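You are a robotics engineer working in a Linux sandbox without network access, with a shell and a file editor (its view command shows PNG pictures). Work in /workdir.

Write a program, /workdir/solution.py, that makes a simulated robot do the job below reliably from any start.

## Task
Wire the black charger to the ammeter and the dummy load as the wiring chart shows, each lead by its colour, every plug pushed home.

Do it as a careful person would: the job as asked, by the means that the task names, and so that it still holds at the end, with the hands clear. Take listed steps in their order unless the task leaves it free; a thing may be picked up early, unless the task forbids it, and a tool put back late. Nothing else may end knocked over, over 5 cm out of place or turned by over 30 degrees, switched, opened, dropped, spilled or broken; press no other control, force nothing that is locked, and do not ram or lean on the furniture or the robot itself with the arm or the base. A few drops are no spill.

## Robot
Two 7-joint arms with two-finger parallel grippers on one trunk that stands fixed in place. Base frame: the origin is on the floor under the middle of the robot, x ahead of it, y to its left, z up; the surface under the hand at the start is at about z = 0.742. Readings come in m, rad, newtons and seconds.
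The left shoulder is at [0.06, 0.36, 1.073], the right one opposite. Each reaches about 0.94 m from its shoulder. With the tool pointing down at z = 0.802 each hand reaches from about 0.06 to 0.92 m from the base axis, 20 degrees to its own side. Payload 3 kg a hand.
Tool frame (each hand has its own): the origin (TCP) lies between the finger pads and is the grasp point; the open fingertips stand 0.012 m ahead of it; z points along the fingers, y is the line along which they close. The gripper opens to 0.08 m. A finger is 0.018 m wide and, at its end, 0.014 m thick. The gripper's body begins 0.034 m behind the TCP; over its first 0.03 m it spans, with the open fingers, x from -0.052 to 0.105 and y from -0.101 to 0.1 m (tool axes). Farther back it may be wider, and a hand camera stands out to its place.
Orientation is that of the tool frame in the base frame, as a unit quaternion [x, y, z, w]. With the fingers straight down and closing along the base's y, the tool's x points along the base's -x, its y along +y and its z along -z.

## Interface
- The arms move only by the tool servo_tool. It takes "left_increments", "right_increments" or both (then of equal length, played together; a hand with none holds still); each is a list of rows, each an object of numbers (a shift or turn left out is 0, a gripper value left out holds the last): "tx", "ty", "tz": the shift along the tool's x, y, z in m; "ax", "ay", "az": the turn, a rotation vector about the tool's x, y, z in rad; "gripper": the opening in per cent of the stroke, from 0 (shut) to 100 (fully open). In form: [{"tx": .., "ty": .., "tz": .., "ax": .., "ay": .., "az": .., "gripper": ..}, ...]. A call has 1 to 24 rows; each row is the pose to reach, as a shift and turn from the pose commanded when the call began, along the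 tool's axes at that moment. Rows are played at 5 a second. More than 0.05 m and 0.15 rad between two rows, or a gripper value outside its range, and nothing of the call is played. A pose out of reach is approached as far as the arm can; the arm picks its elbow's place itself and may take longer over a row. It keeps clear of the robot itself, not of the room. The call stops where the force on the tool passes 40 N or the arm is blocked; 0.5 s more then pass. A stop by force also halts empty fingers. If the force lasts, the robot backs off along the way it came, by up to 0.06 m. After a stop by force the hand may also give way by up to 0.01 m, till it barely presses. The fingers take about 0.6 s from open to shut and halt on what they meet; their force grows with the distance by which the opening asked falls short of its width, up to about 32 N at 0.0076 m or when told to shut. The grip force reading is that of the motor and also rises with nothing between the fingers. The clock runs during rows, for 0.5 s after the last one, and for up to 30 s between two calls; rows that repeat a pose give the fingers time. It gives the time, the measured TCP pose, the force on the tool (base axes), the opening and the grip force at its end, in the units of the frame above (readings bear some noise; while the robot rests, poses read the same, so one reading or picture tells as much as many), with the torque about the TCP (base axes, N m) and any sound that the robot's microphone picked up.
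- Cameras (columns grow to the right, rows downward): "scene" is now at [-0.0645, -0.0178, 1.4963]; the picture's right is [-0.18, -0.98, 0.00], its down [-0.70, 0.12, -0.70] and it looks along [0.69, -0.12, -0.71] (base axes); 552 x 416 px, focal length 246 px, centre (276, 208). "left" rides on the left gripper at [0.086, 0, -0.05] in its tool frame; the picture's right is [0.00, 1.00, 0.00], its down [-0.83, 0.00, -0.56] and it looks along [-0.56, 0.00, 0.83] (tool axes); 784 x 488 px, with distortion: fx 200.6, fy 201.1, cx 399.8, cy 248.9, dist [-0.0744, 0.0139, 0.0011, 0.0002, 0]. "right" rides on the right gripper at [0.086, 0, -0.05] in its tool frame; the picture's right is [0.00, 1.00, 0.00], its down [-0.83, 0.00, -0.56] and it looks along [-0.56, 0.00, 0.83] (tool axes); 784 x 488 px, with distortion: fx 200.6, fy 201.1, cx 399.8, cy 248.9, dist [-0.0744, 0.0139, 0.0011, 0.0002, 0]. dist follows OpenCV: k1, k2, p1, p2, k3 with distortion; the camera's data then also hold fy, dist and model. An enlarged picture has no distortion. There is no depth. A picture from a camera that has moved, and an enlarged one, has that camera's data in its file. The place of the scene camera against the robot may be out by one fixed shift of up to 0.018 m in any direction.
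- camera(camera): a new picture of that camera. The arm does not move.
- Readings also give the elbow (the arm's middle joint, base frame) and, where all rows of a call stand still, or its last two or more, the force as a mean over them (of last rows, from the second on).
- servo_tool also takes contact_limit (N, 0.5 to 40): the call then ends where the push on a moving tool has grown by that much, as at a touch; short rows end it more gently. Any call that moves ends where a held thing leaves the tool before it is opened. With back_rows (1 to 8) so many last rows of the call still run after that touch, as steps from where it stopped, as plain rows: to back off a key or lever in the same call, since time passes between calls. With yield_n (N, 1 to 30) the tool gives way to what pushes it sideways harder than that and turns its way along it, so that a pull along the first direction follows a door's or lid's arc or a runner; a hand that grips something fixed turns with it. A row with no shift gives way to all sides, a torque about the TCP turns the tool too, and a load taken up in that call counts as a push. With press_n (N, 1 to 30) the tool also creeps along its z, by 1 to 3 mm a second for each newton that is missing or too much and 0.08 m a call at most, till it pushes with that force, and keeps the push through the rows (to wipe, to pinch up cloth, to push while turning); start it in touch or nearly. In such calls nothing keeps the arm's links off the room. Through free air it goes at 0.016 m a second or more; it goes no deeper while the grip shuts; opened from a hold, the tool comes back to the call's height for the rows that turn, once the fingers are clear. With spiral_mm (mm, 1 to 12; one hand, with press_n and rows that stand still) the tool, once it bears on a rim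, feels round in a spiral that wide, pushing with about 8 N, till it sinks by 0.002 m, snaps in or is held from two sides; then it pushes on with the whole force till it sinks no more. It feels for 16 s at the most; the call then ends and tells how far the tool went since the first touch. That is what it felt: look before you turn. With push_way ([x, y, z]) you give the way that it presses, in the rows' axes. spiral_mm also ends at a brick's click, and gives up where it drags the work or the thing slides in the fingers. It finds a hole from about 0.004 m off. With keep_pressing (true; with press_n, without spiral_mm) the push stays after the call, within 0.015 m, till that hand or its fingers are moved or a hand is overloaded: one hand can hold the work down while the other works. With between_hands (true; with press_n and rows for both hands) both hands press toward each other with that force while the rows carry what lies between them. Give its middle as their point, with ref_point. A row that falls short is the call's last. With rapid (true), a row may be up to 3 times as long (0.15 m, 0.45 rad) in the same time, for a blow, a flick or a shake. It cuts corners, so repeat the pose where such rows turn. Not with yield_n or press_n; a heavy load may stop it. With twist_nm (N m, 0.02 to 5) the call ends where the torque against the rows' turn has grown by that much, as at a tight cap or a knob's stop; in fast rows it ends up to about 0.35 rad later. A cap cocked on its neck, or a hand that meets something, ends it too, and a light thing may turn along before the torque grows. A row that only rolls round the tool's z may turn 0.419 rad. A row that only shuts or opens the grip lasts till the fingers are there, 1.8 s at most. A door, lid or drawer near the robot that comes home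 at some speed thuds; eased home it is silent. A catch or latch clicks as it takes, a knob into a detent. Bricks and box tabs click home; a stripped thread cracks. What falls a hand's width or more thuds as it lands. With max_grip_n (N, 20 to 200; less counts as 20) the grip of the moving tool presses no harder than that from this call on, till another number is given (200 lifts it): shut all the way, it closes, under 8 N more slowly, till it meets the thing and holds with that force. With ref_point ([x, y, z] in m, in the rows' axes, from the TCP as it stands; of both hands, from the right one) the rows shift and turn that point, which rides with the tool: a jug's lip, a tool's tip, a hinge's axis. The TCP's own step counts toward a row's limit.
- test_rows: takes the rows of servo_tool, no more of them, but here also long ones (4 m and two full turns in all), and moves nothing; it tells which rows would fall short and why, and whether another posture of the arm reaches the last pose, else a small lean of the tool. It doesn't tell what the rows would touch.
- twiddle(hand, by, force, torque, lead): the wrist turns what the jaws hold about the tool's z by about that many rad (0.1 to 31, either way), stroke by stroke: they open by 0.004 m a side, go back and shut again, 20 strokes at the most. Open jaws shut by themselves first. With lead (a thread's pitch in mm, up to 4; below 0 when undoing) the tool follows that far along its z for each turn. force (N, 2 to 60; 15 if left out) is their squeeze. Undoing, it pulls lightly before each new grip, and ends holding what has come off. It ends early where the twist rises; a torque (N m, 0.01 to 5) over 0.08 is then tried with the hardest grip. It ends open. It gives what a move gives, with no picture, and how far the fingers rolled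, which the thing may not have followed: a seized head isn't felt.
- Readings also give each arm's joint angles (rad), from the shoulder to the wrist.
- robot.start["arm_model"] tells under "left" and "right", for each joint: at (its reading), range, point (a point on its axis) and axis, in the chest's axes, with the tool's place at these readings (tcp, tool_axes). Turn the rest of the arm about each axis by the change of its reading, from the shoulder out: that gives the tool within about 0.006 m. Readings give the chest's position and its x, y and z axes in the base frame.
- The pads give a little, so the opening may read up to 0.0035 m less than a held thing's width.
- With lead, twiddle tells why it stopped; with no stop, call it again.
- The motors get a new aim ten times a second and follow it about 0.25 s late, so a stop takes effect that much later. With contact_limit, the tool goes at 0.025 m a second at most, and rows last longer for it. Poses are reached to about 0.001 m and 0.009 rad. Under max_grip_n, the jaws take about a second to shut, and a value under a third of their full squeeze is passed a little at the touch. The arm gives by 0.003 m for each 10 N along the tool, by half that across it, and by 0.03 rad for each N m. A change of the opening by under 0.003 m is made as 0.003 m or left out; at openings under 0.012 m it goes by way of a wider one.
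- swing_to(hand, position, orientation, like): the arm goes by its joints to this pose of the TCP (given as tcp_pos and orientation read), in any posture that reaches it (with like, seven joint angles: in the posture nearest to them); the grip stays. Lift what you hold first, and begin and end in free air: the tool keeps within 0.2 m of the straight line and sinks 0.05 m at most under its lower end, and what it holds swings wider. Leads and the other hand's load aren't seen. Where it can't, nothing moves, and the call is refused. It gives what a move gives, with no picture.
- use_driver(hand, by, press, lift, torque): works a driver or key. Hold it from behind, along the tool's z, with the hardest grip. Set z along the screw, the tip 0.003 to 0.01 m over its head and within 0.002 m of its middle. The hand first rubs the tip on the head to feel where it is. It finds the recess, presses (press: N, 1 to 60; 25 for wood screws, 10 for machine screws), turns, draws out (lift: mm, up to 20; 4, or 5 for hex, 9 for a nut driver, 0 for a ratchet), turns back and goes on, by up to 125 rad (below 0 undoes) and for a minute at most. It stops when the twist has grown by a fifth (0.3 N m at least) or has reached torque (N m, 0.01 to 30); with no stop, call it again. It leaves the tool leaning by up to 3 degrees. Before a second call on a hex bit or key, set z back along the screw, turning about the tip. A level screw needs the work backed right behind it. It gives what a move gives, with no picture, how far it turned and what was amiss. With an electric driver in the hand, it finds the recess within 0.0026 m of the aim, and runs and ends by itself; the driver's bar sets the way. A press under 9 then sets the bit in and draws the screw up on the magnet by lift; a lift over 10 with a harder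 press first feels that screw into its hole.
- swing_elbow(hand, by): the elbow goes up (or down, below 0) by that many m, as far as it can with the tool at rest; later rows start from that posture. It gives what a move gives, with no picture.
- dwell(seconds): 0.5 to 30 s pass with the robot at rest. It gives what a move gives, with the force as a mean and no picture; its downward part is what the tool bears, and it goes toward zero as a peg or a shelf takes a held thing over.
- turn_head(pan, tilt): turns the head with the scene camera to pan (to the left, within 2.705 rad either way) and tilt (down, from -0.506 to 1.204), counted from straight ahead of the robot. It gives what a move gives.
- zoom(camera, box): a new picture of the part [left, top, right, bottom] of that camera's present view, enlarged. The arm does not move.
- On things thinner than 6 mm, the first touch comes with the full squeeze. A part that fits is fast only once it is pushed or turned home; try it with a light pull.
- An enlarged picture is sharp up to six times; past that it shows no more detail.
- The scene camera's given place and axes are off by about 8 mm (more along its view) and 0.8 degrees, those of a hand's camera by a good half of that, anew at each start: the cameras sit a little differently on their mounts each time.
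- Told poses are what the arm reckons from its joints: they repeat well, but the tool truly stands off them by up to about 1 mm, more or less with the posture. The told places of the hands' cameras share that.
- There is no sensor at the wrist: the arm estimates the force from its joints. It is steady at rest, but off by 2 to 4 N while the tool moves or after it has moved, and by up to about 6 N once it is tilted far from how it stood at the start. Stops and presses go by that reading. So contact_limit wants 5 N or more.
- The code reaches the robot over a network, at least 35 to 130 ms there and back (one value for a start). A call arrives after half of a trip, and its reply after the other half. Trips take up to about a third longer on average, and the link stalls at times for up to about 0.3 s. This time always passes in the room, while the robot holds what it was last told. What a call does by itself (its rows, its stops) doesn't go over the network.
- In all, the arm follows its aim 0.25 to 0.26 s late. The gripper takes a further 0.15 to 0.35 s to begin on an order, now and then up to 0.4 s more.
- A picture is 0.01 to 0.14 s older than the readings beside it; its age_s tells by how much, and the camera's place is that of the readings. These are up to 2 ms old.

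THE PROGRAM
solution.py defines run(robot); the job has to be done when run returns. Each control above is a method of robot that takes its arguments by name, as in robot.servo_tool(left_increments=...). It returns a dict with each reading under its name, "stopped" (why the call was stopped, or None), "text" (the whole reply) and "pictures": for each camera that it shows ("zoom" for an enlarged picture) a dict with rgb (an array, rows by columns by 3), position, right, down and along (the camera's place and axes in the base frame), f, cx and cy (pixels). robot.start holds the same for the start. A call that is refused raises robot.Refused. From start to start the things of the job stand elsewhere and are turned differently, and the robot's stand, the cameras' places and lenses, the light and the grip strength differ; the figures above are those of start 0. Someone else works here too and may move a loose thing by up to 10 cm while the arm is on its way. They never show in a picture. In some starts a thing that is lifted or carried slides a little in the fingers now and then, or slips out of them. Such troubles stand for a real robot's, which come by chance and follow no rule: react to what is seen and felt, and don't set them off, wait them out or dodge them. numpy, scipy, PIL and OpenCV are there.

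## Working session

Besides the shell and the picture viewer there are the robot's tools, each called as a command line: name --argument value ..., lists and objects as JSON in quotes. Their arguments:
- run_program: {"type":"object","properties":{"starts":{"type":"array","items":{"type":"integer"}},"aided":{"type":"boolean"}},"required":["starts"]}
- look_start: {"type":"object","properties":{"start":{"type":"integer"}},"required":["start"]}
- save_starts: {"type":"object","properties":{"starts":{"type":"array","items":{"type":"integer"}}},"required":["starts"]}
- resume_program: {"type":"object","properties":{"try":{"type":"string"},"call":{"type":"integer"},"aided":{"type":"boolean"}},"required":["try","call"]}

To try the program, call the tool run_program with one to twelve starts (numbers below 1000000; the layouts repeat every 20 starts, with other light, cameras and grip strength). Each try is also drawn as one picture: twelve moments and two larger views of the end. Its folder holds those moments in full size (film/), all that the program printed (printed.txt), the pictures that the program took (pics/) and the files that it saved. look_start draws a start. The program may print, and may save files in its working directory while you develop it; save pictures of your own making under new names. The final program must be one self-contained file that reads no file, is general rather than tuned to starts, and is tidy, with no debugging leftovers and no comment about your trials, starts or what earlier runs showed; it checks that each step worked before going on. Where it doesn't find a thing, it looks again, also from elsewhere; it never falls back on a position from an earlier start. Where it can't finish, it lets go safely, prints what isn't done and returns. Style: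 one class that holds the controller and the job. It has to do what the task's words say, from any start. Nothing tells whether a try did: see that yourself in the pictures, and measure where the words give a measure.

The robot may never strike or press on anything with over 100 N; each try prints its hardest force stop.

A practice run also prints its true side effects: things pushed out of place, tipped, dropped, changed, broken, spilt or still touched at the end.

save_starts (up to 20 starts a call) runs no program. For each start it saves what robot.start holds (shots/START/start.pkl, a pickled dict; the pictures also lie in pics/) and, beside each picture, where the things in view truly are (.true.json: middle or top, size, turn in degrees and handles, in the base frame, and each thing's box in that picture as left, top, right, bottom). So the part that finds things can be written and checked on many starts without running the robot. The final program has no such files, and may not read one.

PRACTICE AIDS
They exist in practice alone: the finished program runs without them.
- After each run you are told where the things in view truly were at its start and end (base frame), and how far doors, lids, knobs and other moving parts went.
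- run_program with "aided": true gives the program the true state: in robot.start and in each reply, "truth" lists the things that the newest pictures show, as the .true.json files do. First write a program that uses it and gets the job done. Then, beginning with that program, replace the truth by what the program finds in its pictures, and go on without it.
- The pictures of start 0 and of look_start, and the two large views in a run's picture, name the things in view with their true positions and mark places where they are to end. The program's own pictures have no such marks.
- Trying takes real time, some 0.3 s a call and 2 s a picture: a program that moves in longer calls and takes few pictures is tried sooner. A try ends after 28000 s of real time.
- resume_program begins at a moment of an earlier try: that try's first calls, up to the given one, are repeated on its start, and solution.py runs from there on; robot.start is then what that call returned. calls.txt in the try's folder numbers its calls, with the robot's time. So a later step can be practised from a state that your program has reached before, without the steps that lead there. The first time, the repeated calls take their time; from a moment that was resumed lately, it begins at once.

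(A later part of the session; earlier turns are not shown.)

```bash
cd /workdir; cat dev/p_vision.py
```

```text
    # ------------------------------------------------------------------ pictures

    def view_of(self, hand, picture):
        """A hand camera's picture with the pose that the arm tells for it."""
        axes = np.stack([picture[k] for k in ("right", "down", "along")], 1)
        return Rec(hand=hand, rgb=np.asarray(picture["rgb"], np.float32),
                   told_at=np.array(picture["position"], float), told_axes=Rotation.from_matrix(axes).as_matrix(),
                   focal=np.array([picture["f"], picture.get("fy", picture["f"])]),
                   centre=np.array([picture["cx"], picture["cy"]]),
                   dist=np.array(picture.get("dist", np.zeros(5)), float), opening=self.opening(hand))

    def eye(self, view, mount=None):
        """Place and axes of the camera, corrected by the measured error of its mount."""
        mount = self.mount[view.hand] if mount is None else mount
        return (view.told_at + view.told_axes @ mount[:3],
                view.told_axes @ Rotation.from_rotvec(mount[3:]).as_matrix())

    def project(self, view, points, mount=None):
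        at, axes = self.eye(view, mount)
        q = (np.asarray(points, float) - at) @ axes
        depth = np.maximum(q[..., 2], 0.25 * np.hypot(q[..., 0], q[..., 1]) + 1e-6)
        x, y = q[..., 0] / depth, q[..., 1] / depth
        k1, k2, p1, p2, k3 = view.dist
        r2 = x * x + y * y
        gain = 1 + r2 * (k1 + r2 * (k2 + r2 * k3))
        u = x * gain + 2 * p1 * x * y + p2 * (r2 + 2 * x * x)
        v = y * gain + p1 * (r2 + 2 * y * y) + 2 * p2 * x * y
        return np.stack([u, v], -1) * view.focal + view.centre - 0.5

    def point_at_height(self, view, pixel, z):
        at, axes = self.eye(view)
        flat = (np.asarray(pixel, float) + 0.5 - view.centre) / view.focal
        x, y = cv2.undistortPointsIter(flat.reshape(1, 1, 2), np.eye(3), view.dist, None, None, (3, 50, 1e-9))[0, 0]
        ray = axes @ [x, y, 1.0]
        return at + ray * (z - at[2]) / min(ray[2], -1e-3)

    def tool_in(self, view):
        """The tool's pose at the moment of a picture."""
        axes = view.told_axes @ self.nominal_axes[view.hand].T
        return view.told_at - axes @ self.nominal_at[view.hand], axes

    def standing_things(self, view):
        """Mask of the pixels that the cases and the seated plugs cover."""
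        solids = []
        for device, place in self.places.items():
            width, depth, height = DEVICES[device].size
            corners = np.stack(np.meshgrid([0, depth], np.linspace(-width / 2, width / 2, 4), [0, height]), -1).reshape(-1, 3)
            solids.append(np.append(place[:2], TABLE) + corners @ self.plug_axes(place[3]).T)
        for plug in (self.seated_plug(*key) for key in self.seated):
            solids.append(plug.at + (np.vstack(self.plug_solids()[:2]) * [1, 1.2, 1.2]) @ self.plug_axes(plug.yaw).T)
        return self.silhouettes(view, solids)

    def silhouettes(self, view, solids):
        mask = np.zeros(view.rgb.shape[:2], np.uint8)
        for solid in solids:
            cv2.fillConvexPoly(mask, cv2.convexHull(np.round(self.project(view, solid)).astype(np.int32)), 1)
        return mask

    def own_parts(self, view):
        """Mask of the pixels that the hand's own fingers and body cover."""
        at, axes = self.tool_in(view)
        half = view.opening / 2
        parts = [[(x, y, -0.034) for x in (-0.02, 0.02) for y in np.linspace(-0.1, 0.1, 9)]
                 + [(0.03, y, -0.09) for y in (-0.1, 0, 0.1)]]
        for side in (-1, 1):
            parts.append([(x, side * (half + y), z) for x in (-0.011, 0.011) for y in (-0.001, 0.016) for z in (0.013, -0.012)])
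            parts.append([(x, side * (half + y), z) for x in (-0.012, 0.012)
                          for y, z in ((0.004, -0.01), (0.017, -0.005), (0.004, -0.036), (0.03, -0.036))])
        return self.silhouettes(view, [at + np.array(part) @ axes.T for part in parts])

    def sample(self, view, points):
        """The colours in which a grid of points appears, and which of the points are in sight."""
        pixels = self.project(view, points).astype(np.float32)
        rgb = cv2.remap(view.rgb, pixels, None, cv2.INTER_LINEAR, borderMode=cv2.BORDER_REPLICATE)
        hidden = cv2.remap(self.own_parts(view), pixels, None, cv2.INTER_NEAREST, borderValue=1)
        return rgb, hidden == 0

    def tint(self, view, rgb, colour):
        """How strongly each pixel has a lead's colour, from 0 to 1."""
        r, g, b = np.moveaxis(rgb * self.white[view.hand], -1, 0)
        total = r + g + b + 25
        if colour == "red":
            strength = (r - np.maximum(g, b) - 0.8 * np.abs(g - b)) / total / 0.32
        elif colour == "yellow":
            strength = (np.minimum(r, 1.15 * g) - b - 2 * np.maximum(r - 1.4 * g, 0) - 2 * np.maximum(g - r, 0)) / total / 0.32
        else:
            strength = (g - np.maximum(r, b)) / total / 0.2
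        return np.clip(strength, 0, 1)

    def balance_white(self, view):
        """Takes the grey mat under the hand as neutral."""
        at, _ = self.eye(view)
        grid = np.stack(np.meshgrid(np.linspace(0.38, 0.58, 60), at[1] + np.linspace(-0.15, 0.15, 60), TABLE), -1)[:, :, 0]
        rgb, seen = self.sample(view, grid)
        mat = np.median(rgb[seen], axis=0)
        self.white[view.hand] = np.clip(mat.mean() / mat, 0.8, 1.25).astype(np.float32)
        self.mat_light[view.hand] = float(mat.mean())

    # ------------------------------------------------------------------ devices

    @staticmethod
    def heading(yaw):
        return np.array([np.cos(yaw), np.sin(yaw), 0.0])

    def socket(self, device, colour, place=None):
        """Middle of a socket's mouth; a device's place is x, y, z of its panel's middle and its yaw."""
        place = self.places[device] if place is None else place
        return place[:3] + DEVICES[device].sockets[colour] * self.heading(place[3] + np.pi / 2)

    def ring_blobs(self, view, colour):
        """Points at socket height where a patch of about a ring's size and colour shows."""
        mask = (self.tint(view, cv2.GaussianBlur(view.rgb, (0, 0), 0.6), colour) > 0.4) & (self.own_parts(view) == 0)
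        _, _, stats, centres = cv2.connectedComponentsWithStats(mask.astype(np.uint8))
        points = []
        for (_, _, width, _, area), centre in zip(stats[1:], centres[1:]):
            point = self.point_at_height(view, centre, TABLE + SOCKET_HEIGHT)
            across = np.linalg.norm(self.point_at_height(view, centre + [width, 0], point[2]) - point)
            if area >= 4 and 0.008 < across < 0.026 and 0.4 < point[0] < 1.0 and abs(point[1]) < 0.65:
                points.append(point)
        return points

    def find_ring(self, view, near, yaw, reach):
        """The best concentric pattern on a panel near a point: its middle and how clean it is (0 to 1)."""
        step = 0.0002 if reach < 0.006 else 0.0003
        side = self.heading(yaw + np.pi / 2)
        edge = int(0.0098 / step)
        ticks = np.arange(-int(reach / step) - edge, int(reach / step) + edge + 1) * step
        rgb, seen = self.sample(view, near + ticks[None, :, None] * side + ticks[:, None, None] * UP)
        rgb = np.sqrt(rgb)
        radius = np.hypot(*np.mgrid[-edge:edge + 1, -edge:edge + 1]) * step

        def sums(image, kernel):
            return cv2.filter2D(image, -1, kernel.astype(np.float32))[edge:-edge, edge:-edge]

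        disc = radius < 0.0098
        mean_part = (sums(rgb, disc) ** 2).sum(-1) / disc.sum()
        spread = sums((rgb ** 2).sum(-1), disc) - mean_part
        bounds = (0, 0.0021, 0.0031, RING_RADIUS, 0.0098)
        zones = [(radius >= a) & (radius < b) for a, b in zip(bounds, bounds[1:])]
        explained = sum((sums(rgb, zone) ** 2).sum(-1) / zone.sum() for zone in zones) - mean_part
        score = explained / (spread + 0.01 * disc.sum())
        score[sums((~seen).astype(np.float32), radius < RING_RADIUS) > 0.5] = 0
        row, col = np.unravel_index(score.argmax(), score.shape)
        if min(row, col) == 0 or max(row, col) == len(score) - 1:
            return near, 0.0

        def peak(a, b, c):
            return 0.5 * (a - c) / min(a - 2 * b + c, -1e-9)

        middle = (len(score) - 1) / 2
        across = col - middle + peak(*score[row, col - 1:col + 2])
        up = row - middle + peak(*score[row - 1:row + 2, col])
        return near + step * (across * side + up * UP), float(score[row, col])

    def spot_device(self, view, device):
        """A device's place from the pattern of its coloured rings, or None."""
        sockets = DEVICES[device].sockets
        first, second = [c for c in sockets if c != "black"]
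        best, best_score = None, 0.4
        for a in self.ring_blobs(view, first):
            for b in self.ring_blobs(view, second):
                yaw = np.arctan2(b[0] - a[0], a[1] - b[1])
                if abs(np.linalg.norm(a - b) - (sockets[first] - sockets[second])) > 0.007 or abs(yaw) > rad(45):
                    continue
                middle = (a + b) / 2 - (sockets[first] + sockets[second]) / 2 * self.heading(yaw + np.pi / 2)
                place = np.append(middle, yaw)
                score = min(self.find_ring(view, self.socket(device, c, place), yaw, 0.005)[1] for c in (first, second))
                if score > best_score:
                    best, best_score = place, score
        return best

    # ------------------------------------------------------------------ plugs

    @staticmethod
    def plug_solids():
        """Corner points of a plug's body, tail and pin, with x along the pin."""
        def section(x, half, flat):
            return [(x, s * a, t * b) for s in (-1, 1) for t in (-1, 1) for a, b in ((half, flat), (flat, half))]

        body = (section(0, FLAT, FLAT) + section(-CHAMFER, PLUG_HALF, FLAT)
                + section(CHAMFER - BODY, PLUG_HALF, FLAT) + section(-BODY, FLAT, FLAT))
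        tail = section(-BODY, 0.004, 0.0017) + section(-BODY - TAIL, 0.0026, 0.0011)
        pin = section(0, 0.002, 0.0008) + section(PIN, 0.002, 0.0008)
        return np.array(body), np.array(tail), np.array(pin)

    def outline_distance(self, view, solid, pixels):
        """How many pixels outside the outline of a convex solid each pixel lies (negative inside)."""
        corners = self.project(view, solid)
        hull = corners[cv2.convexHull(corners.astype(np.float32), returnPoints=False)[:, 0]]
        edges = np.roll(hull, -1, 0) - hull
        normals = np.stack([edges[:, 1], -edges[:, 0]], 1) / (np.linalg.norm(edges, axis=1, keepdims=True) + 1e-9)
        return (pixels @ normals.T - (hull * normals).sum(1)).max(1)

    def fit_plug(self, view, colour, pose_of, start, spread):
        """Fits the plug's outline to a picture. pose_of maps the unknowns to the shoulder's place and the
        plug's axes; spread is how far each may stray. Gives the unknowns and the share that doesn't match."""
        solids = self.plug_solids()
        start, spread = np.array(start, float), np.array(spread, float)
        free = self.own_parts(view) == 0
        x, misfit = start, 1.0
        for blur in (0.0015, 0.0005):
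            at, axes = pose_of(x)
            scale = view.focal[0] / max((at - self.eye(view)[0]) @ self.eye(view)[1][:, 2], 0.02)
            corners = self.project(view, at + np.vstack(solids) @ axes.T)
            low = np.maximum(corners.min(0) - 0.01 * scale, 0).astype(int)
            high = np.minimum(corners.max(0) + 0.01 * scale, np.array(free.shape[::-1]) - 1).astype(int)
            if (high - low).min() < 6:
                return start, 1.0
            patch = view.rgb[low[1]:high[1], low[0]:high[0]]
            soft = max(blur * scale, 0.6)
            shown = cv2.GaussianBlur(self.likeness(view, patch, colour), (0, 0), max(soft - 0.5, 0.3))
            stride = max(1, int(0.0004 * scale))
            pixels = np.stack(np.meshgrid(np.arange(low[0], high[0], stride), np.arange(low[1], high[1], stride)), -1).reshape(-1, 2)
            body, tail, pin = (self.outline_distance(view, at + s @ axes.T, pixels) / scale for s in solids)
            cable = self.outline_distance(view, at + (solids[1] * [1, 1.5, 1.5] - [TAIL + 0.002, 0, 0]) @ axes.T, pixels) / scale
            near = np.minimum(body, tail)
            keep = (near < 0.0015 + 3 * blur) & ((np.minimum(pin, cable) > 0) | (near < 0)) & free[pixels[:, 1], pixels[:, 0]]
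            pixels = pixels[keep]
            if (near[keep] < 0).sum() < 0.4 * (near < 0).sum() or len(pixels) < 20:
                return start, 1.0
            shown = shown[pixels[:, 1] - low[1], pixels[:, 0] - low[0]]

            def cover(x):
                at, axes = pose_of(x)
                outside = np.minimum(*(self.outline_distance(view, at + s @ axes.T, pixels) for s in solids[:2]))
                return 0.5 - 0.5 * np.tanh(outside / soft * 0.8)

            def residual(z):
                return np.append((cover(start + z * spread) - shown) * 30 / np.sqrt(len(shown)), 0.3 * z)

            x = start + spread * least_squares(residual, (x - start) / spread + 1e-3, jac=self.slope(residual), max_nfev=15).x
            misfit = np.abs(cover(x) - shown).sum() / (cover(x).sum() + 1e-6)
        return x, float(misfit)

    @staticmethod
    def slope(function, step=0.01):
        """Jacobian of a function by forward differences of a fixed size."""
        def jacobian(z):
            here = function(z)
            return np.stack([(function(z + step * e) - here) / step for e in np.eye(len(z))], 1)
        return jacobian

    def likeness(self, view, rgb, colour, ground=None):
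        """Like tint, but black too, which is judged against the brightness of the ground around it."""
        if colour != "black":
            return np.clip((self.tint(view, rgb, colour) - 0.15) / 0.7, 0, 1)
        light = (rgb * self.white[view.hand]).max(-1)
        ground = np.percentile(light, 65) if ground is None else ground
        return np.clip((0.62 - light / (ground + 1)) / 0.24, 0, 1).astype(np.float32)

    @staticmethod
    def plug_axes(yaw, pitch=0.0):
        return Rotation.from_euler("ZY", [yaw, -pitch]).as_matrix()

    def lying(self, x):
        """Pose of a plug on the bench from its shoulder's x and y and its yaw."""
        return np.array([x[0], x[1], TABLE + PLUG_HALF]), self.plug_axes(x[2])

    def top_view(self, view, middle, half):
        """The bench seen from straight above, a millimetre to a cell: the first cell's place, the colours,
        the brightness of the ground, and which cells are free bench in sight."""
        xs, ys = (middle[k] + np.arange(-half[k], half[k], 0.001) for k in (0, 1))
        grid = np.stack(np.meshgrid(xs, ys, TABLE + 0.005, indexing="ij"), -1)[:, :, 0]
        rgb, seen = self.sample(view, grid)
        seen &= cv2.remap(self.standing_things(view), self.project(view, grid).astype(np.float32), None, cv2.INTER_NEAREST) == 0
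        light = cv2.GaussianBlur((rgb * self.white[view.hand]).max(-1), (0, 0), 1.5)
        ground = cv2.morphologyEx(light, cv2.MORPH_CLOSE, cv2.getStructuringElement(cv2.MORPH_ELLIPSE, (29, 29)))
        return grid[0, 0], rgb, ground, seen

    def cable_map(self, view, middle, half):
        """A function that tells for points of the bench how far cables or other things cover them (0 to 1)."""
        corner, rgb, ground, seen = self.top_view(view, middle, half)
        covered = np.max([self.likeness(view, rgb, colour, ground) for colour in CHART], 0)
        covered = np.where(seen & (ground > 0.35 * np.median(ground[seen])), np.minimum(2 * covered, 1), 0.5)

        def clutter(points):
            cells = np.clip(np.round((points - corner)[..., :2] * 1000).astype(int), 0, np.array(covered.shape) - 1)
            return covered[cells[..., 0], cells[..., 1]]

        return clutter

    def has_cable(self, view, plug):
        """How clearly a thin line of the plug's colour leaves its tail, from 0 to 1."""
        tail = plug.at - (BODY + TAIL) * self.heading(plug.yaw) - 0.003 * UP
        angles, lengths = np.meshgrid(plug.yaw + np.pi + rad(np.arange(-72, 73, 3)), np.linspace(0.006, 0.03, 13))
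        along = np.stack([np.cos(angles), np.sin(angles), 0 * angles], -1)
        (left, _), (line, seen), (right, _) = (self.sample(view, tail + lengths[..., None] * along + aside * np.cross(UP, along))
                                               for aside in (-0.005, 0, 0.005))
        way = self.white[view.hand] * CABLE_TINT[plug.colour]
        ridge = np.minimum((line - left) @ way, (line - right) @ way)
        strength = np.clip(ridge / (0.2 * np.median(left + right) / 2 + 3), 0, 1) * seen
        return float(cv2.dilate(strength, np.ones((1, 5))).mean(0).max())

    def has_ends(self, view, plug):
        """How much more of the plug's colour shows at its tail than at its pin, from -1 to 1."""
        beyond, across = np.meshgrid(np.linspace(0.003, 0.008, 6), [-0.002, 0, 0.002])
        spots = np.vstack([beyond + 0.002, -BODY - beyond])[..., None] * [1, 0, 0] + np.vstack([across] * 2)[..., None] * [0, 1, 0]
        rgb = self.sample(view, plug.at + spots @ self.plug_axes(plug.yaw).T)[0]
        shown = self.likeness(view, rgb, plug.colour, self.ground_light(view, plug))
        return float(shown[3:].mean() - shown[:3].mean())

    def surroundings(self, view, plug):
        along, across = np.meshgrid(np.linspace(-0.045, 0.02, 14), [-0.02, -0.016, -0.012, 0.012, 0.016, 0.02])
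        points = plug.at + along[..., None] * self.heading(plug.yaw) + across[..., None] * self.heading(plug.yaw + np.pi / 2)
        return self.sample(view, points)[0] * self.white[view.hand]

    def ground_light(self, view, plug):
        return np.percentile(self.surroundings(view, plug).max(-1), 65)

    def on_bench(self, view, plug):
        """The share of a plug's surroundings that has the bench's pale, even colour."""
        rgb = self.surroundings(view, plug)
        pale = (np.ptp(rgb, axis=-1) < 0.25 * rgb.max(-1)) & (rgb.max(-1) > 0.45 * self.mat_light[view.hand])
        return float(pale.mean())

    def find_plugs(self, view, colours, middle, half):
        """The plugs that lie on the bench within a rectangle, best first."""
        corner, rgb, ground, seen = self.top_view(view, middle, half)
        found = []
        for colour in colours:
            shown = self.likeness(view, rgb, colour, ground) * seen
            core = cv2.blur(shown, (9, 9))
            peaks = (core > 0.7) & (core >= cv2.dilate(core, np.ones((9, 9))))
            count, _, _, centres = cv2.connectedComponentsWithStats(cv2.dilate(peaks.astype(np.uint8), np.ones((3, 3))))
            guesses = sorted((self.match_plug(shown, col, row) for col, row in centres[1:count]), reverse=True)
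            tried = []
            for score, row, col, yaw in guesses[:20]:
                centre = corner + np.array([row, col, 0]) * 0.001
                if score < 0.45 or any(np.linalg.norm(centre - other) < 0.011 for other in tried):
                    continue
                tried.append(centre)
                fits = [self.fit_plug(view, colour, self.lying, [*(centre + BODY / 2 * self.heading(a))[:2], a], [0.005, 0.005, 0.3])
                        for a in (yaw, yaw + np.pi)]
                plugs = [Rec(colour=colour, at=self.lying(x)[0], yaw=self.wrap(x[2]), misfit=misfit) for x, misfit in fits]
                for plug in plugs:
                    plug.doubt = (plug.misfit + 0.15 * (1 - self.has_cable(view, plug)) + 0.15 * (1 - self.has_ends(view, plug))
                                  + max(0.7 - self.on_bench(view, plug), 0))
                found.append(min(plugs, key=lambda p: p.doubt))
        return sorted((plug for plug in found if plug.doubt < 0.45), key=lambda p: p.doubt)

    @staticmethod
    def match_plug(shown, col, row):
        """Best place and yaw of a plug's body near a cell of a top view in millimetres, with its score."""
        along, across = np.meshgrid(np.arange(-34, 35), np.arange(-19, 20), indexing="ij")
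        a, b = along[10:-10, 4:-4], np.abs(across[10:-10, 4:-4])
        inside = (np.abs(a) <= 13) & (b <= 5)
        outside = ((b >= 11) & (np.abs(a) <= 18)) | ((np.abs(a) >= 20) & (b >= 5) & (b <= 8))
        kernel = (inside / inside.sum() - outside / outside.sum()).astype(np.float32)
        best = (-1.0, row, col, 0.0)
        for yaw in rad(np.arange(0, 180, 7.5)):
            c, s = np.cos(yaw), np.sin(yaw)
            turned = cv2.remap(shown, (col + s * along + c * across).astype(np.float32),
                               (row + c * along - s * across).astype(np.float32), cv2.INTER_LINEAR)
            _, score, _, (j, i) = cv2.minMaxLoc(cv2.matchTemplate(turned, kernel, cv2.TM_CCORR))
            best = max(best, (score, row + c * (i - 10) - s * (j - 4), col + s * (i - 10) + c * (j - 4), yaw))
        return best

    def outline_edges(self, view, at, axes):
        """The edges that make up a plug's outline in a picture, as pairs of points in the plug's frame."""
        edges = []
        for solid, shortest in zip(self.plug_solids(), (0.002, 0.005, 0.005)):
            hull = solid[cv2.convexHull(self.project(view, at + solid @ axes.T).astype(np.float32), returnPoints=False)[:, 0]]
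            for a, b in zip(hull, np.roll(hull, -1, 0)):
                length = np.linalg.norm(b - a)
                cuts = np.linspace(a, b, int(length / 0.007) + 2)
                edges += list(zip(cuts, cuts[1:])) if length > shortest else []
        return np.array(edges)

    @staticmethod
    def rear_edges():
        """The edges of a plug that show from behind, and for each the face that must be in sight (if any)."""
        def ring(x, corners):
            points = [(x, y, z) for y, z in corners]
            return list(zip(points, points[1:]))

        a, b = PLUG_HALF, FLAT
        arc = np.array([(np.cos(t), np.sin(t)) for t in rad(np.arange(0, 181, 30))])
        edges = (ring(CHAMFER - BODY, [(a, b), (b, a), (0, a), (-b, a), (-a, b), (-a, 0), (-a, -b), (-b, -a), (0, -a), (b, -a), (a, -b), (a, 0), (a, b)])
                 + ring(-BODY, 0.0041 * arc) + ring(-BODY - TAIL, 0.0026 * arc))
        faces = [(0, 0, 0)] * len(edges)
        for side in (-1, 1):
            edges += ring(-CHAMFER, [(b, side * a), (0, side * a), (-b, side * a)])
            faces += [(0, 0, side)] * 2
        return np.array(edges), np.array(faces)

    def fit_edges(self, view, at, axes, edges, spread, faces=None, tries=16000):
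        """Shifts and turns a plug, within a spread along and about its own axes, till the given edges lie on
        steps of colour in a sharp picture. Gives its place, its axes and the mean strength of the steps."""
        middle = np.array([-BODY / 2, 0, 0])
        eye, eye_axes = self.eye(view)
        points = np.linspace(edges[:, 0], edges[:, 1], 6, axis=1) - middle
        pixels = self.project(view, at + (points + middle) @ axes.T)
        line = pixels[:, -1] - pixels[:, 0]
        lengths = np.linalg.norm(line, axis=1) + 1e-6
        normals = np.repeat(line[:, ::-1] * [1, -1] / lengths[:, None], 4, axis=0)
        scale = view.focal[0] / ((at + axes @ middle - eye) @ eye_axes[:, 2])
        points = points[:, 1:-1].reshape(-1, 3)
        best = np.zeros((1, 6))
        for share, stray, gap in ((1, 1, 0.0005), (0.25, 0.15, 0.0004), (0.2, 0.08, 0.0003), (0.12, 0.04, 0.0002), (0.1, 0.02, 0.00015)):
            count = int(share * tries)
            moves = best[self.random.integers(len(best), size=count)] + stray * self.random.uniform(-1, 1, (count, 6)) * spread
            turns = axes @ Rotation.from_rotvec(moves[:, 3:]).as_matrix()
            places = at + (middle + moves[:, :3]) @ axes.T
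            pixels = self.project(view, places[:, None] + points @ turns.transpose(0, 2, 1))
            reach = max(gap * scale, 1.2)
            image = cv2.GaussianBlur(np.sqrt(view.rgb), (0, 0), 0.6 * reach)
            one, other = (cv2.remap(image, (pixels + side * reach * normals).astype(np.float32), None, cv2.INTER_LINEAR,
                                    borderMode=cv2.BORDER_REPLICATE) for side in (-1, 1))
            steps = np.linalg.norm((one - other).reshape(count, -1, 4, 3).mean(2), axis=-1)
            weights = np.tile(lengths, (count, 1))
            if faces is not None:
                height = np.einsum("ni,nij->nj", eye - places, turns) @ faces.T - PLUG_HALF
                weights *= np.where(faces.any(1), np.clip(height / 0.002 - 0.5, 0, 1), 1)
            scores = (np.sqrt(steps) * weights).sum(1) / weights.sum(1)
            order = np.argsort(-scores)
            best = moves[order[:max(count // 100, 5)]]
        return places[order[0]] - turns[order[0]] @ middle, turns[order[0]], float(scores[order[0]])

    def held_plug(self, view, hold):
        """The shoulder's place and the axes of a plug in the hand."""
        at, axes = self.tool_in(view)
        level = axes @ self.axes_of(np.array([0, 0, 0, 0, hold[2], 0])).T
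        return at + level @ [hold[0], 0, hold[1]], level

    def read_hold(self, view, hold):
        """How a plug really lies in the hand, from a close picture of its back."""
        at, axes = self.held_plug(view, hold)
        edges, faces = self.rear_edges()
        at, axes, score = self.fit_edges(view, at - 0.0015 * axes[:, 2], axes, edges, [0.005, 0.0008, 0.005, 0.03, 0.25, 0], faces, 30000)
        tool_at, tool_axes = self.tool_in(view)
        offset, ahead = axes.T @ (at - tool_at), tool_axes.T @ axes[:, 0]
        return np.array([offset[0], offset[2], np.arctan2(ahead[2], -ahead[0])]), score

    def body_shows(self, view, plug):
        """The share of a plug's top that has its colour in a picture."""
        grid = np.stack(np.meshgrid(np.linspace(-0.026, -0.004, 12), np.linspace(-0.004, 0.004, 5), 0.005), -1)[:, :, 0]
        rgb = self.sample(view, plug.at + grid @ self.plug_axes(plug.yaw).T)[0]
        return float(self.likeness(view, rgb, plug.colour, self.ground_light(view, plug)).mean())

    def refine_plug(self, view, plug):
        """A lying plug's exact place in a close picture, or None if it isn't about where it was seen."""
        found = []
        for at, yaw in ((plug.at, plug.yaw), (plug.at - BODY * self.heading(plug.yaw), plug.yaw + np.pi)):
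            axes = self.plug_axes(yaw)
            at, axes, score = self.fit_edges(view, at, axes, self.outline_edges(view, at, axes), [0.008, 0.007, 0, 0, 0, 0.25])
            fit = Rec(colour=plug.colour, at=at, yaw=np.arctan2(axes[1, 0], axes[0, 0]))
            fit.score = score * (1 + 0.3 * self.has_ends(view, fit))
            if self.body_shows(view, fit) > 0.6:
                found.append(fit)
        return max(found, key=lambda fit: fit.score, default=None)

    @staticmethod
    def wrap(angle):
        return (angle + np.pi) % (2 * np.pi) - np.pi

    @staticmethod
    def box_distance(points, middle, yaw, half):
        """Distance of points from an upright box (negative inside)."""
        c, s = np.cos(yaw), np.sin(yaw)
        over = np.abs((points - middle) @ np.array([[c, -s, 0], [s, c, 0], [0, 0, 1]])) - half
        return np.linalg.norm(np.maximum(over, 0), axis=-1) + np.minimum(over.max(-1), 0)

    def case_distance(self, device, points):
        width, depth, height = DEVICES[device].size
        place = self.places[device]
        middle = np.append(place[:2], TABLE) + depth / 2 * self.heading(place[3])
        return self.box_distance(points, middle, place[3], np.array([depth / 2, width / 2, height]))
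```

```bash
cd /workdir; cat dev/p_job.py
```

```text
    # ------------------------------------------------------------------ survey

    def camera_pose(self, hand, at, yaw, tilt):
        """The tool's pose that puts the hand's camera at a point."""
        pose = np.array([*at, yaw, tilt, 0.0])
        return self.shifted(pose, -self.axes_of(pose) @ self.nominal_at[hand])

    def panel_line(self):
        """The x of the fixed panels and the y of the middle of the three cases."""
        return self.places["ammeter"][0], (self.places["charger"][1] + self.places["load"][1]) / 2

    def find_devices(self):
        for hand, x, y in (("right", 0.36, 0.0), ("right", 0.46, -0.12), ("left", 0.36, 0.16), ("left", 0.48, 0.24), ("right", 0.28, 0.0)):
            self.travel(hand, self.camera_pose(hand, (x, y, TABLE + 0.30), 0, rad(15)), opening=0.08)
            self.balance_white(self.picture(hand))
            view = self.close_up(hand, [(x + 0.3, y + dy, TABLE + SOCKET_HEIGHT) for dy in (-0.33, 0.33)], 0.03)
            for device in DEVICES:
                place = None if device in self.places else self.spot_device(view, device)
                if place is not None:
                    self.places[device] = place
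            if len(self.places) == len(DEVICES):
                return
        raise Setback("not found: " + ", ".join(d for d in DEVICES if d not in self.places))

    def sight_rings(self, view, devices, reach, skip=()):
        """Where the free sockets of some devices show in a picture."""
        sightings = []
        for device in devices:
            yaw = self.places[device][3]
            for colour in DEVICES[device].sockets:
                near = self.socket(device, colour)
                ray = near - self.eye(view)[0]
                distance = np.linalg.norm(ray)
                if (device, colour) in self.seated or (device, colour) in skip or ray @ self.heading(yaw) < 0.45 * distance:
                    continue
                point, score = self.find_ring(view, near, yaw, reach)
                if score > 0.45:
                    sightings.append(Rec(view=view, device=device, colour=colour, point=point, pixel=self.project(view, point),
                                         metres=distance / view.focal[0], error=0.0002 + 0.3 * distance / view.focal[0]))
        return sightings

    def adjust(self, sightings):
        """Fits the devices' places and the errors of the camera mounts to all sightings of the rings."""
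        before = np.concatenate([self.mount[hand] for hand in HANDS] + [self.places[device] for device in DEVICES])
        prior = np.append(np.zeros(12), before[12:])
        spread = np.array(([0.004] * 3 + [0.01] * 3) * 2 + [0.03, 0.03, 0.002, 0.2] * 3)

        def unpack(z):
            x = prior + z * spread
            return dict(zip(HANDS, x[:12].reshape(2, 6))), dict(zip(DEVICES, x[12:].reshape(3, 4)))

        def residual(z):
            mounts, places = unpack(z)
            misses = [(self.project(s.view, self.socket(s.device, s.colour, places[s.device]), mounts[s.view.hand]) - s.pixel)
                      * s.metres / s.error for s in sightings]
            heights = [(place[2] - TABLE - SOCKET_HEIGHT) / 0.0007 for place in places.values()]
            return np.concatenate([*misses, heights, z])

        self.mount, self.places = unpack(least_squares(residual, (before - prior) / spread, loss="soft_l1", max_nfev=25).x)

    def calibrate(self):
        """Each hand looks at the sockets from several sides, which gives their places and its camera's error."""
        sightings = []
        for hand, devices in (("right", ("ammeter", "load")), ("left", ("ammeter", "charger"))):
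            x = min(self.places[device][0] for device in devices)
            y = np.mean([self.places[device][1] for device in devices])
            own = 0
            for back, aside, height, yaw, tilt in ((0.25, 0, 0.28, 0, 0), (0.14, 0.1, 0.2, -50, 0), (0.21, 0, 0.09, 0, 25),
                                                   (0.19, -0.1, 0.13, 35, 20), (0.13, 0, 0.2, 0, -15)):
                pose = self.camera_pose(hand, (x - back, y + SIDE[hand] * aside, TABLE + height), SIDE[hand] * rad(yaw), rad(tilt))
                while self.within_reach(hand, pose) is None or self.clearance(pose, 0.08) < 0.02:
                    pose = self.shifted(pose, [-0.02, SIDE[hand] * 0.015, 0.005])
                self.travel(hand, pose, opening=0.08)
                view = self.picture(hand)
                if not own:
                    self.balance_white(view)
                seen = self.sight_rings(view, DEVICES, 0.014 if own < 12 else 0.008)
                own += len(seen)
                sightings += seen
                self.adjust(sightings)
            if own < 10:
                raise Setback(f"the {hand} camera saw too few sockets")

    def update_charger(self, hand):
        """The charger stands loose, so its place is checked on its free sockets at every look round."""
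        free = [c for c in DEVICES["charger"].sockets if ("charger", c) not in self.seated]
        if not free:
            return
        view = self.close_up(hand, self.places["charger"][:3], 0.13)
        seen = self.sight_rings(view, ["charger"], 0.005)
        if not seen:
            place = self.spot_device(view, "charger")
            if place is not None:
                self.places["charger"] = place

    def look_round(self, attempt=0):
        """Looks over the bench from above and lists the plugs that are still to be wired."""
        hand = self.watcher
        x, y = self.panel_line()
        back, aside, height = ((0.25, 0, 0.33), (0.2, 0.17, 0.27), (0.2, -0.17, 0.27), (0.32, 0, 0.25), (0.14, 0, 0.25))[attempt % 5]
        pose = self.camera_pose(hand, (x - back, y + aside + SIDE[hand] * 0.04, TABLE + height), 0, 0)
        if self.within_reach(hand, pose) is None:
            hand = self.watcher = HANDS[1 - HANDS.index(hand)]
        if self.wound_up(hand):
            self.park(hand)
        self.travel(hand, pose, opening=0.08, step=0.048)
        view = self.picture(hand)
        self.update_charger(hand)
        middle, half = (x - 0.1, y), (0.26, 0.5)
        wanted = {colour: sum((device, colour) not in self.seated for device in CHART[colour]) for colour in CHART}
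        found = self.find_plugs(view, [colour for colour in CHART if wanted[colour]], middle, half)
        self.loose = [plug for colour in CHART for plug in [p for p in found if p.colour == colour][:wanted[colour]]]
        self.clutter = self.cable_map(view, middle, half)

    # ------------------------------------------------------------------ planning

    def grip_pose(self, plug, tilt, reverse=False):
        """The pose that grips a lying plug with the fingertips just off the bench."""
        height = 0.012 * np.cos(tilt) + 0.009 * abs(np.sin(tilt)) + 0.0008
        back = BODY / 2 + (GRIP_BACK - BODY / 2) * tilt / rad(28) * (-1 if reverse else 1)
        at = plug.at - back * self.heading(plug.yaw)
        return np.array([at[0], at[1], TABLE + height, plug.yaw + np.pi * reverse, tilt, 0.0])

    def hold_of(self, plug, pose):
        """How a plug lies in the hand: how far its shoulder is ahead of and above the tool's middle when
        the plug is level, and the tilt that the tool then has."""
        offset = plug.at - pose[:3]
        return np.array([offset @ self.heading(pose[3]), offset[2], pose[4]])

    def holding_pose(self, hold, at, yaw, roll=0.0):
        """The tool's pose that brings a held plug's shoulder level to a point."""
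        offset = Rotation.from_euler("ZX", [yaw, roll]).apply([hold[0], 0, hold[1]])
        return np.array([*(at - offset), yaw, hold[2], roll])

    def seat_pose(self, hand, hold, device, colour, seated=None):
        """The pose at which a held plug is home, rolled as far as the neighbours require, or None."""
        others = (self.seated if seated is None else seated) - {(device, colour)}
        best, best_score = None, -np.inf
        for roll in (0, 8, -8, 16, -16, 23, -23, 29, -29, 34, -34, 38, -38):
            pose = self.within_reach(hand, self.holding_pose(hold, self.socket(device, colour), self.places[device][3], rad(roll)))
            if pose is not None:
                room = self.clearance(pose, 0.021, seated=others)
                score = min(room, 0.005) - abs(roll) * 2e-5
                if room > 0.0005 and score > best_score:
                    best, best_score = pose, score
                if room > 0.005:
                    break
        return best

    def finger_clutter(self, pose):
        """The share of the open fingers' landing places that cables cover."""
        along, across = np.meshgrid(np.linspace(-0.012, 0.012, 13), np.r_[-0.028:-0.011:0.002, 0.012:0.029:0.002])
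        points = pose[:3] + along[..., None] * self.heading(pose[3]) + across[..., None] * self.heading(pose[3] + np.pi / 2)
        return self.clutter(points).mean()

    def grip_fits(self, hand, plug, tilt, reverse=False, ignore=(), room=0.004):
        """The grip pose if the arm reaches it and the hand has room on its way down, else None."""
        pose = self.within_reach(hand, self.grip_pose(plug, tilt, reverse))
        if pose is None or any(self.clearance(self.shifted(pose, UP * z), GRIP_OPEN, (plug, *ignore)) < room for z in (0, 0.02, 0.04)):
            return None
        return pose

    def direct_moves(self, plug, devices, ignore=()):
        """The ways to take a plug from where it lies straight to a socket."""
        for device in devices:
            for hand in HANDS:
                for tilt in (rad(27), rad(22), rad(31), rad(15)):
                    pose = self.grip_fits(hand, plug, tilt, ignore=ignore)
                    seat = None if pose is None else self.seat_pose(hand, self.hold_of(plug, pose), device, plug.colour)
                    if seat is not None:
                        strain = max(self.stretch(hand, p)[0] for p in (pose, seat))
                        cost = 10 * max(strain - 0.64, 0) + 0.3 * abs(pose[3] - seat[3]) + abs(seat[5]) + 3 * self.finger_clutter(pose)
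                        yield Rec(act=self.wire, plug=plug, hand=hand, tilt=tilt, reverse=False, device=device, cost=cost, path=[pose, seat])
                        break

    def staging_moves(self, plug, devices):
        """The ways to lay a plug down elsewhere so that it can be wired from there."""
        x, y = self.panel_line()
        anchors = [self.socket(*key) for key in self.seated if key[1] == plug.colour]
        grips = [(hand, rad(tilt), reverse, self.grip_fits(hand, plug, rad(tilt), reverse))
                 for hand in HANDS for reverse in (False, True) for tilt in (8, 25, -20)]
        grips = [grip for grip in grips if grip[3] is not None]
        spots = []
        for back in np.arange(0.08, 0.25, 0.02):
            for aside in np.arange(-0.3, 0.31, 0.03):
                for yaw in rad(np.array([-45, -22, 0, 22, 45])):
                    spot = Rec(colour=plug.colour, at=np.array([x - back, y + aside, TABLE + PLUG_HALF]), yaw=yaw)
                    if all(np.linalg.norm(spot.at - anchor) < LEAD_REACH for anchor in anchors):
                        ground = spot.at + np.mgrid[-0.05:0.025:0.004, -0.03:0.031:0.004, 0:1].reshape(3, -1).T @ self.plug_axes(yaw).T
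                        spot.cost = (12 * self.clutter(ground).mean() + np.linalg.norm(spot.at - plug.at)
                                     + 0.15 * abs(self.wrap(yaw - plug.yaw)) + 0.1 * abs(yaw) + 0.05 * self.random.random())
                        spots.append(spot)
        count = 0
        for spot in sorted(spots, key=lambda s: s.cost) if grips else []:
            for hand, tilt, reverse, pose in grips:
                down = self.grip_fits(hand, spot, tilt, reverse, ignore=(plug,))
                if down is not None and abs(down[3] - pose[3]) < rad(200):
                    if any(self.stretch(m.hand, m.path[0])[0] < 0.675 for m in self.direct_moves(spot, devices, ignore=(plug,))):
                        count += 1
                        yield Rec(act=self.relay, plug=plug, hand=hand, tilt=tilt, reverse=reverse, spot=spot, path=[pose, down],
                                  cost=spot.cost + 3 * self.finger_clutter(pose))
                    break
            if count >= 4:
                return

    def setbacks_at(self, plug):
        return sum(colour == plug.colour and np.linalg.norm(at - plug.at) < 0.02 for colour, at in self.failures)

    def best_move(self, colour):
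        """Straight to a socket if that can be done, else by way of a better spot, else a shove."""
        devices = [device for device in CHART[colour] if (device, colour) not in self.seated]
        for kind, patience in ((self.direct_moves, 2), (self.staging_moves, 3), (self.raking_moves, 6)):
            plugs = [plug for plug in self.loose if plug.colour == colour and self.setbacks_at(plug) < patience]
            moves = [move for plug in plugs for move in kind(plug, devices)]
            for move in sorted(moves, key=lambda m: m.cost + 0.3 * self.setbacks_at(m.plug) - 4 * m.plug.at[0]):
                self.park(HANDS[1 - HANDS.index(move.hand)])
                path = [self.shifted(pose, UP * z) for pose in move.path for z in (0.07, 0, 0.07)]
                if self.arm_follows(move.hand, path[:-1]):
                    return move
        return None

    def lead_order(self):
        """Begun leads first, then those that others would block, then from the panels toward the robot."""
        hold = np.array([GRIP_BACK, -0.009, rad(27)])
        everything = {(device, colour) for colour in CHART for device in CHART[colour]}

        def rank(colour):
            free = [device for device in CHART[colour] if (device, colour) not in self.seated]
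            blocked = any(all(self.seat_pose(hand, hold, device, colour, everything) is None for hand in HANDS) for device in free)
            return len(free), not blocked, -np.mean([p.at[0] for p in self.loose if p.colour == colour])

        return sorted({plug.colour for plug in self.loose}, key=rank)

    # ------------------------------------------------------------------ handling

    def look_down_on(self, hand, point, yaw, margin, opening):
        """A close picture of a point from above."""
        pose = self.camera_pose(hand, point + 0.17 * UP, yaw, rad(15))
        for _ in range(12):
            if self.within_reach(hand, pose) is not None and self.clearance(pose, opening) > 0.015:
                self.travel(hand, self.within_reach(hand, pose), opening=opening)
                return self.close_up(hand, point, margin)
            pose = self.shifted(pose, [-0.015, SIDE[hand] * 0.008, 0.003])
        raise Setback("there is no view from above")

    def landing(self, plug, pose):
        """How far along a plug the fingers come down so as to miss the cables; from there they slide to the grip."""
        def cost(offset):
            path = [self.shifted(pose, s * self.heading(plug.yaw)) for s in np.linspace(0, offset, 4)]
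            if min(self.clearance(p, GRIP_OPEN, (plug,)) for p in path) < 0.002:
                return np.inf
            chance = 0.03 * self.setbacks_at(plug) * self.random.random()
            return self.finger_clutter(path[-1]) + (0.6 if offset < 0 else 1.2) * abs(offset) + chance

        return min(np.arange(-8, 8) * 0.005, key=cost)

    def pick(self, move):
        """Looks at the plug once more from close by, grips it and tells how it lies in the hand."""
        hand, plug = move.hand, move.plug
        self.watcher = hand
        middle = plug.at - BODY / 2 * self.heading(plug.yaw)
        view = self.look_down_on(hand, middle, move.path[0][3], 0.055, GRIP_OPEN)
        seen = self.refine_plug(view, plug)
        if seen is None or abs(self.wrap(seen.yaw - plug.yaw)) > 0.5:
            raise Setback(f"the {plug.colour} plug doesn't lie as it was seen")
        plug.at, plug.yaw = seen.at, seen.yaw
        pose = self.grip_fits(hand, plug, move.tilt, move.reverse, room=0.0015)
        if pose is None:
            raise Setback(f"there is no room to grip the {plug.colour} plug")
        self.clutter = self.cable_map(view, middle, (0.075, 0.075))
        offset = self.landing(plug, pose)
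        down = self.shifted(pose, offset * self.heading(plug.yaw))
        self.travel(hand, self.shifted(down, UP * 0.045))
        self.move(hand, self.shifted(down, UP * 0.018), step=0.02)
        self.settle(hand, self.shifted(down, UP * 0.018))
        if self.move(hand, down, step=0.004, touch=7):
            if self.here(hand)[2] > pose[2] + 0.0055:
                raise Setback(f"something is in the way of the fingers at the {plug.colour} plug")
            pose = self.raised(pose, max(pose[2], self.here(hand)[2] + 0.0005))
        if np.abs(self.here(hand) - pose)[:3].max() > 0.001:
            self.move(hand, pose, step=0.005, touch=10)
        self.grip(hand, 0)
        if not self.holds_plug(hand):
            raise Setback(f"the fingers shut to {self.opening(hand)} m, which isn't a plug")
        self.loose = [other for other in self.loose if other is not plug]
        hold = self.hold_of(plug, self.here(hand))
        if offset:
            self.back_out(hand, plug)
        return hold

    def back_out(self, hand, plug):
        """Draws a gripped plug backward, so that a cable lying across it slides off over the pin."""
        lifted = self.shifted(self.here(hand), 0.008 * UP)
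        path = [self.shifted(lifted, s * (0.3 * UP - self.heading(plug.yaw))) for s in (0.015, 0.03, 0.045)]
        if all(self.clearance(pose, 0.013) > 0.003 and self.within_reach(hand, pose) is not None for pose in path):
            self.move(hand, lifted, path[-1], step=0.012)

    def holds_plug(self, hand):
        return 0.0105 < self.opening(hand) < 0.0138

    def carry(self, hand, goal):
        now = self.here(hand)
        path = self.route(hand, now, goal, 0.013)
        self.move(hand, self.raised(now, min(now[2] + 0.02, path[0][2])), *path, step=0.022)
        if not self.holds_plug(hand):
            raise Setback("the plug slipped out of the fingers")

    def let_go(self, hand):
        """Opens the fingers and draws them off along their own line, then upward."""
        self.grip(hand, 0.022)
        clear = self.shifted(self.here(hand), -0.035 * self.tool(hand)[1][:, 2])
        self.move(hand, clear, self.shifted(clear, [-0.01, 0, 0.04]), step=0.018)

    def lay_down(self, hand, pose):
        self.carry(hand, self.shifted(pose, UP * 0.015))
        self.move(hand, pose, step=0.004, touch=6)
        self.let_go(hand)

    def relay(self, move):
        self.pick(move)
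        self.lay_down(move.hand, move.path[1])

    def wire(self, move):
        hand, device, colour = move.hand, move.device, move.plug.colour
        hold = self.pick(move)
        seat = self.seat_pose(hand, hold, device, colour)
        if seat is None:
            raise Setback("no room at the socket")
        ahead = self.heading(seat[3])
        self.carry(hand, self.shifted(seat, -0.04 * ahead + 0.01 * UP))
        hold = self.measure_hold(hand, colour, hold)
        seat = self.seat_pose(hand, hold, device, colour)
        if seat is None:
            raise Setback("no room at the socket")
        before = self.shifted(seat, -(PIN + 0.004) * ahead)
        self.move(hand, self.shifted(before, -0.01 * ahead), before, step=0.015)
        self.settle(hand, before)
        snapped = self.press(hand, ahead, PUSH, 1, spiral_mm=4)
        short = (seat - self.here(hand))[:3] @ ahead
        if not snapped and short < PIN - 0.005:
            snapped = self.press(hand, ahead, 30, 2)
            short = (seat - self.here(hand))[:3] @ ahead
        self.log_insert(hand, seat, snapped, short)
        self.press(hand, ahead, 2, 1.6)
        if not snapped and short > 0.002:
            self.move(hand, self.shifted(self.here(hand), -0.035 * ahead), step=0.005)
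            raise Setback(f"the {colour} plug didn't go into the {device}")
        self.let_go(hand)
        self.seated.add((device, colour))

    def raking_moves(self, plug, devices):
        """The ways to shove a plug into the open with the shut fingertips."""
        middle = plug.at - RAKE_BACK * self.heading(plug.yaw)
        room, nearest = min((self.case_distance(device, middle), device) for device in self.places)
        yaw = self.places[nearest][3]
        away = self.heading(yaw) * (-1 if room < 0.19 else 1)
        for hand in HANDS:
            for beyond, tilt in product(np.arange(0.02, -0.006, -0.002), rad(np.array([12, 20, 27, 33]))):
                height = 0.012 * np.cos(tilt) + 0.009 * np.sin(tilt) + 0.0015
                heel = 0.012 * np.sin(tilt) - 0.009 * np.cos(tilt) * (1 if room < 0.19 else -1)
                at = middle - beyond * away - heel * self.heading(yaw)
                start = self.within_reach(hand, np.array([at[0], at[1], TABLE + height, yaw, tilt, 0]))
                if start is not None and all(self.clearance(self.shifted(start, UP * z), 0, (plug,)) > 0.0015 for z in (0, 0.02)):
                    end = self.shifted(start, (beyond + max(0.11 - room, 0.025)) * away)
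                    yield Rec(act=self.rake, plug=plug, hand=hand, path=[start, end], cost=self.stretch(hand, start)[0] - 10 * beyond)
                    break

    def rake(self, move):
        hand, (start, end) = move.hand, move.path
        self.watcher = hand
        self.travel(hand, self.shifted(start, UP * 0.03), opening=0)
        self.settle(hand, self.shifted(start, UP * 0.02))
        landed = self.move(hand, start, step=0.004, touch=6)
        poses = self.between([self.here(hand), self.raised(end, self.here(hand)[2])], 0.006, 0.1)
        if landed:
            self.servo(hand, self.rows(hand, poses[:24]), press_n=5, push_way=(self.tool(hand)[1].T @ -UP).tolist())
        else:
            self.move(hand, end, step=0.006, touch=12)
        now = self.shifted(self.here(hand), 0.006 * (start - end)[:3] / np.linalg.norm((start - end)[:3]))
        self.move(hand, self.shifted(now, 0.003 * UP), self.shifted(now, 0.05 * UP), step=0.02)

    def recover(self):
        """Puts down whatever a hand still holds and lifts both hands clear."""
        for hand in HANDS:
            now = self.here(hand)
            if now[2] > TABLE + 0.16:
                continue
            if 0.002 < self.opening(hand) < 0.02 and now[2] > TABLE + 0.025:
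                goal = now * [1, 1, 1, 1, 1, 0]
                goal[0] = min(goal[0], self.panel_line()[0] - 0.12)
                self.move(hand, goal, step=0.02)
                self.move(hand, self.raised(goal, TABLE + 0.016), step=0.004, touch=6)
            self.let_go(hand)

    def run(self):
        self.find_devices()
        self.calibrate()
        self.watcher = "left"
        looks = 0
        for _ in range(40):
            if len(self.seated) == 8:
                break
            move = None
            try:
                self.look_round(looks)
                move = next(filter(None, map(self.best_move, self.lead_order())), None)
                looks = 0 if move else looks + 1
                if move:
                    move.act(move)
                elif looks > 5:
                    break
            except Setback as setback:
                print("Trying again:", setback)
                if move:
                    self.failures.append((move.plug.colour, move.plug.at))
                self.recover()
        for hand in HANDS:
            self.park(hand)
```

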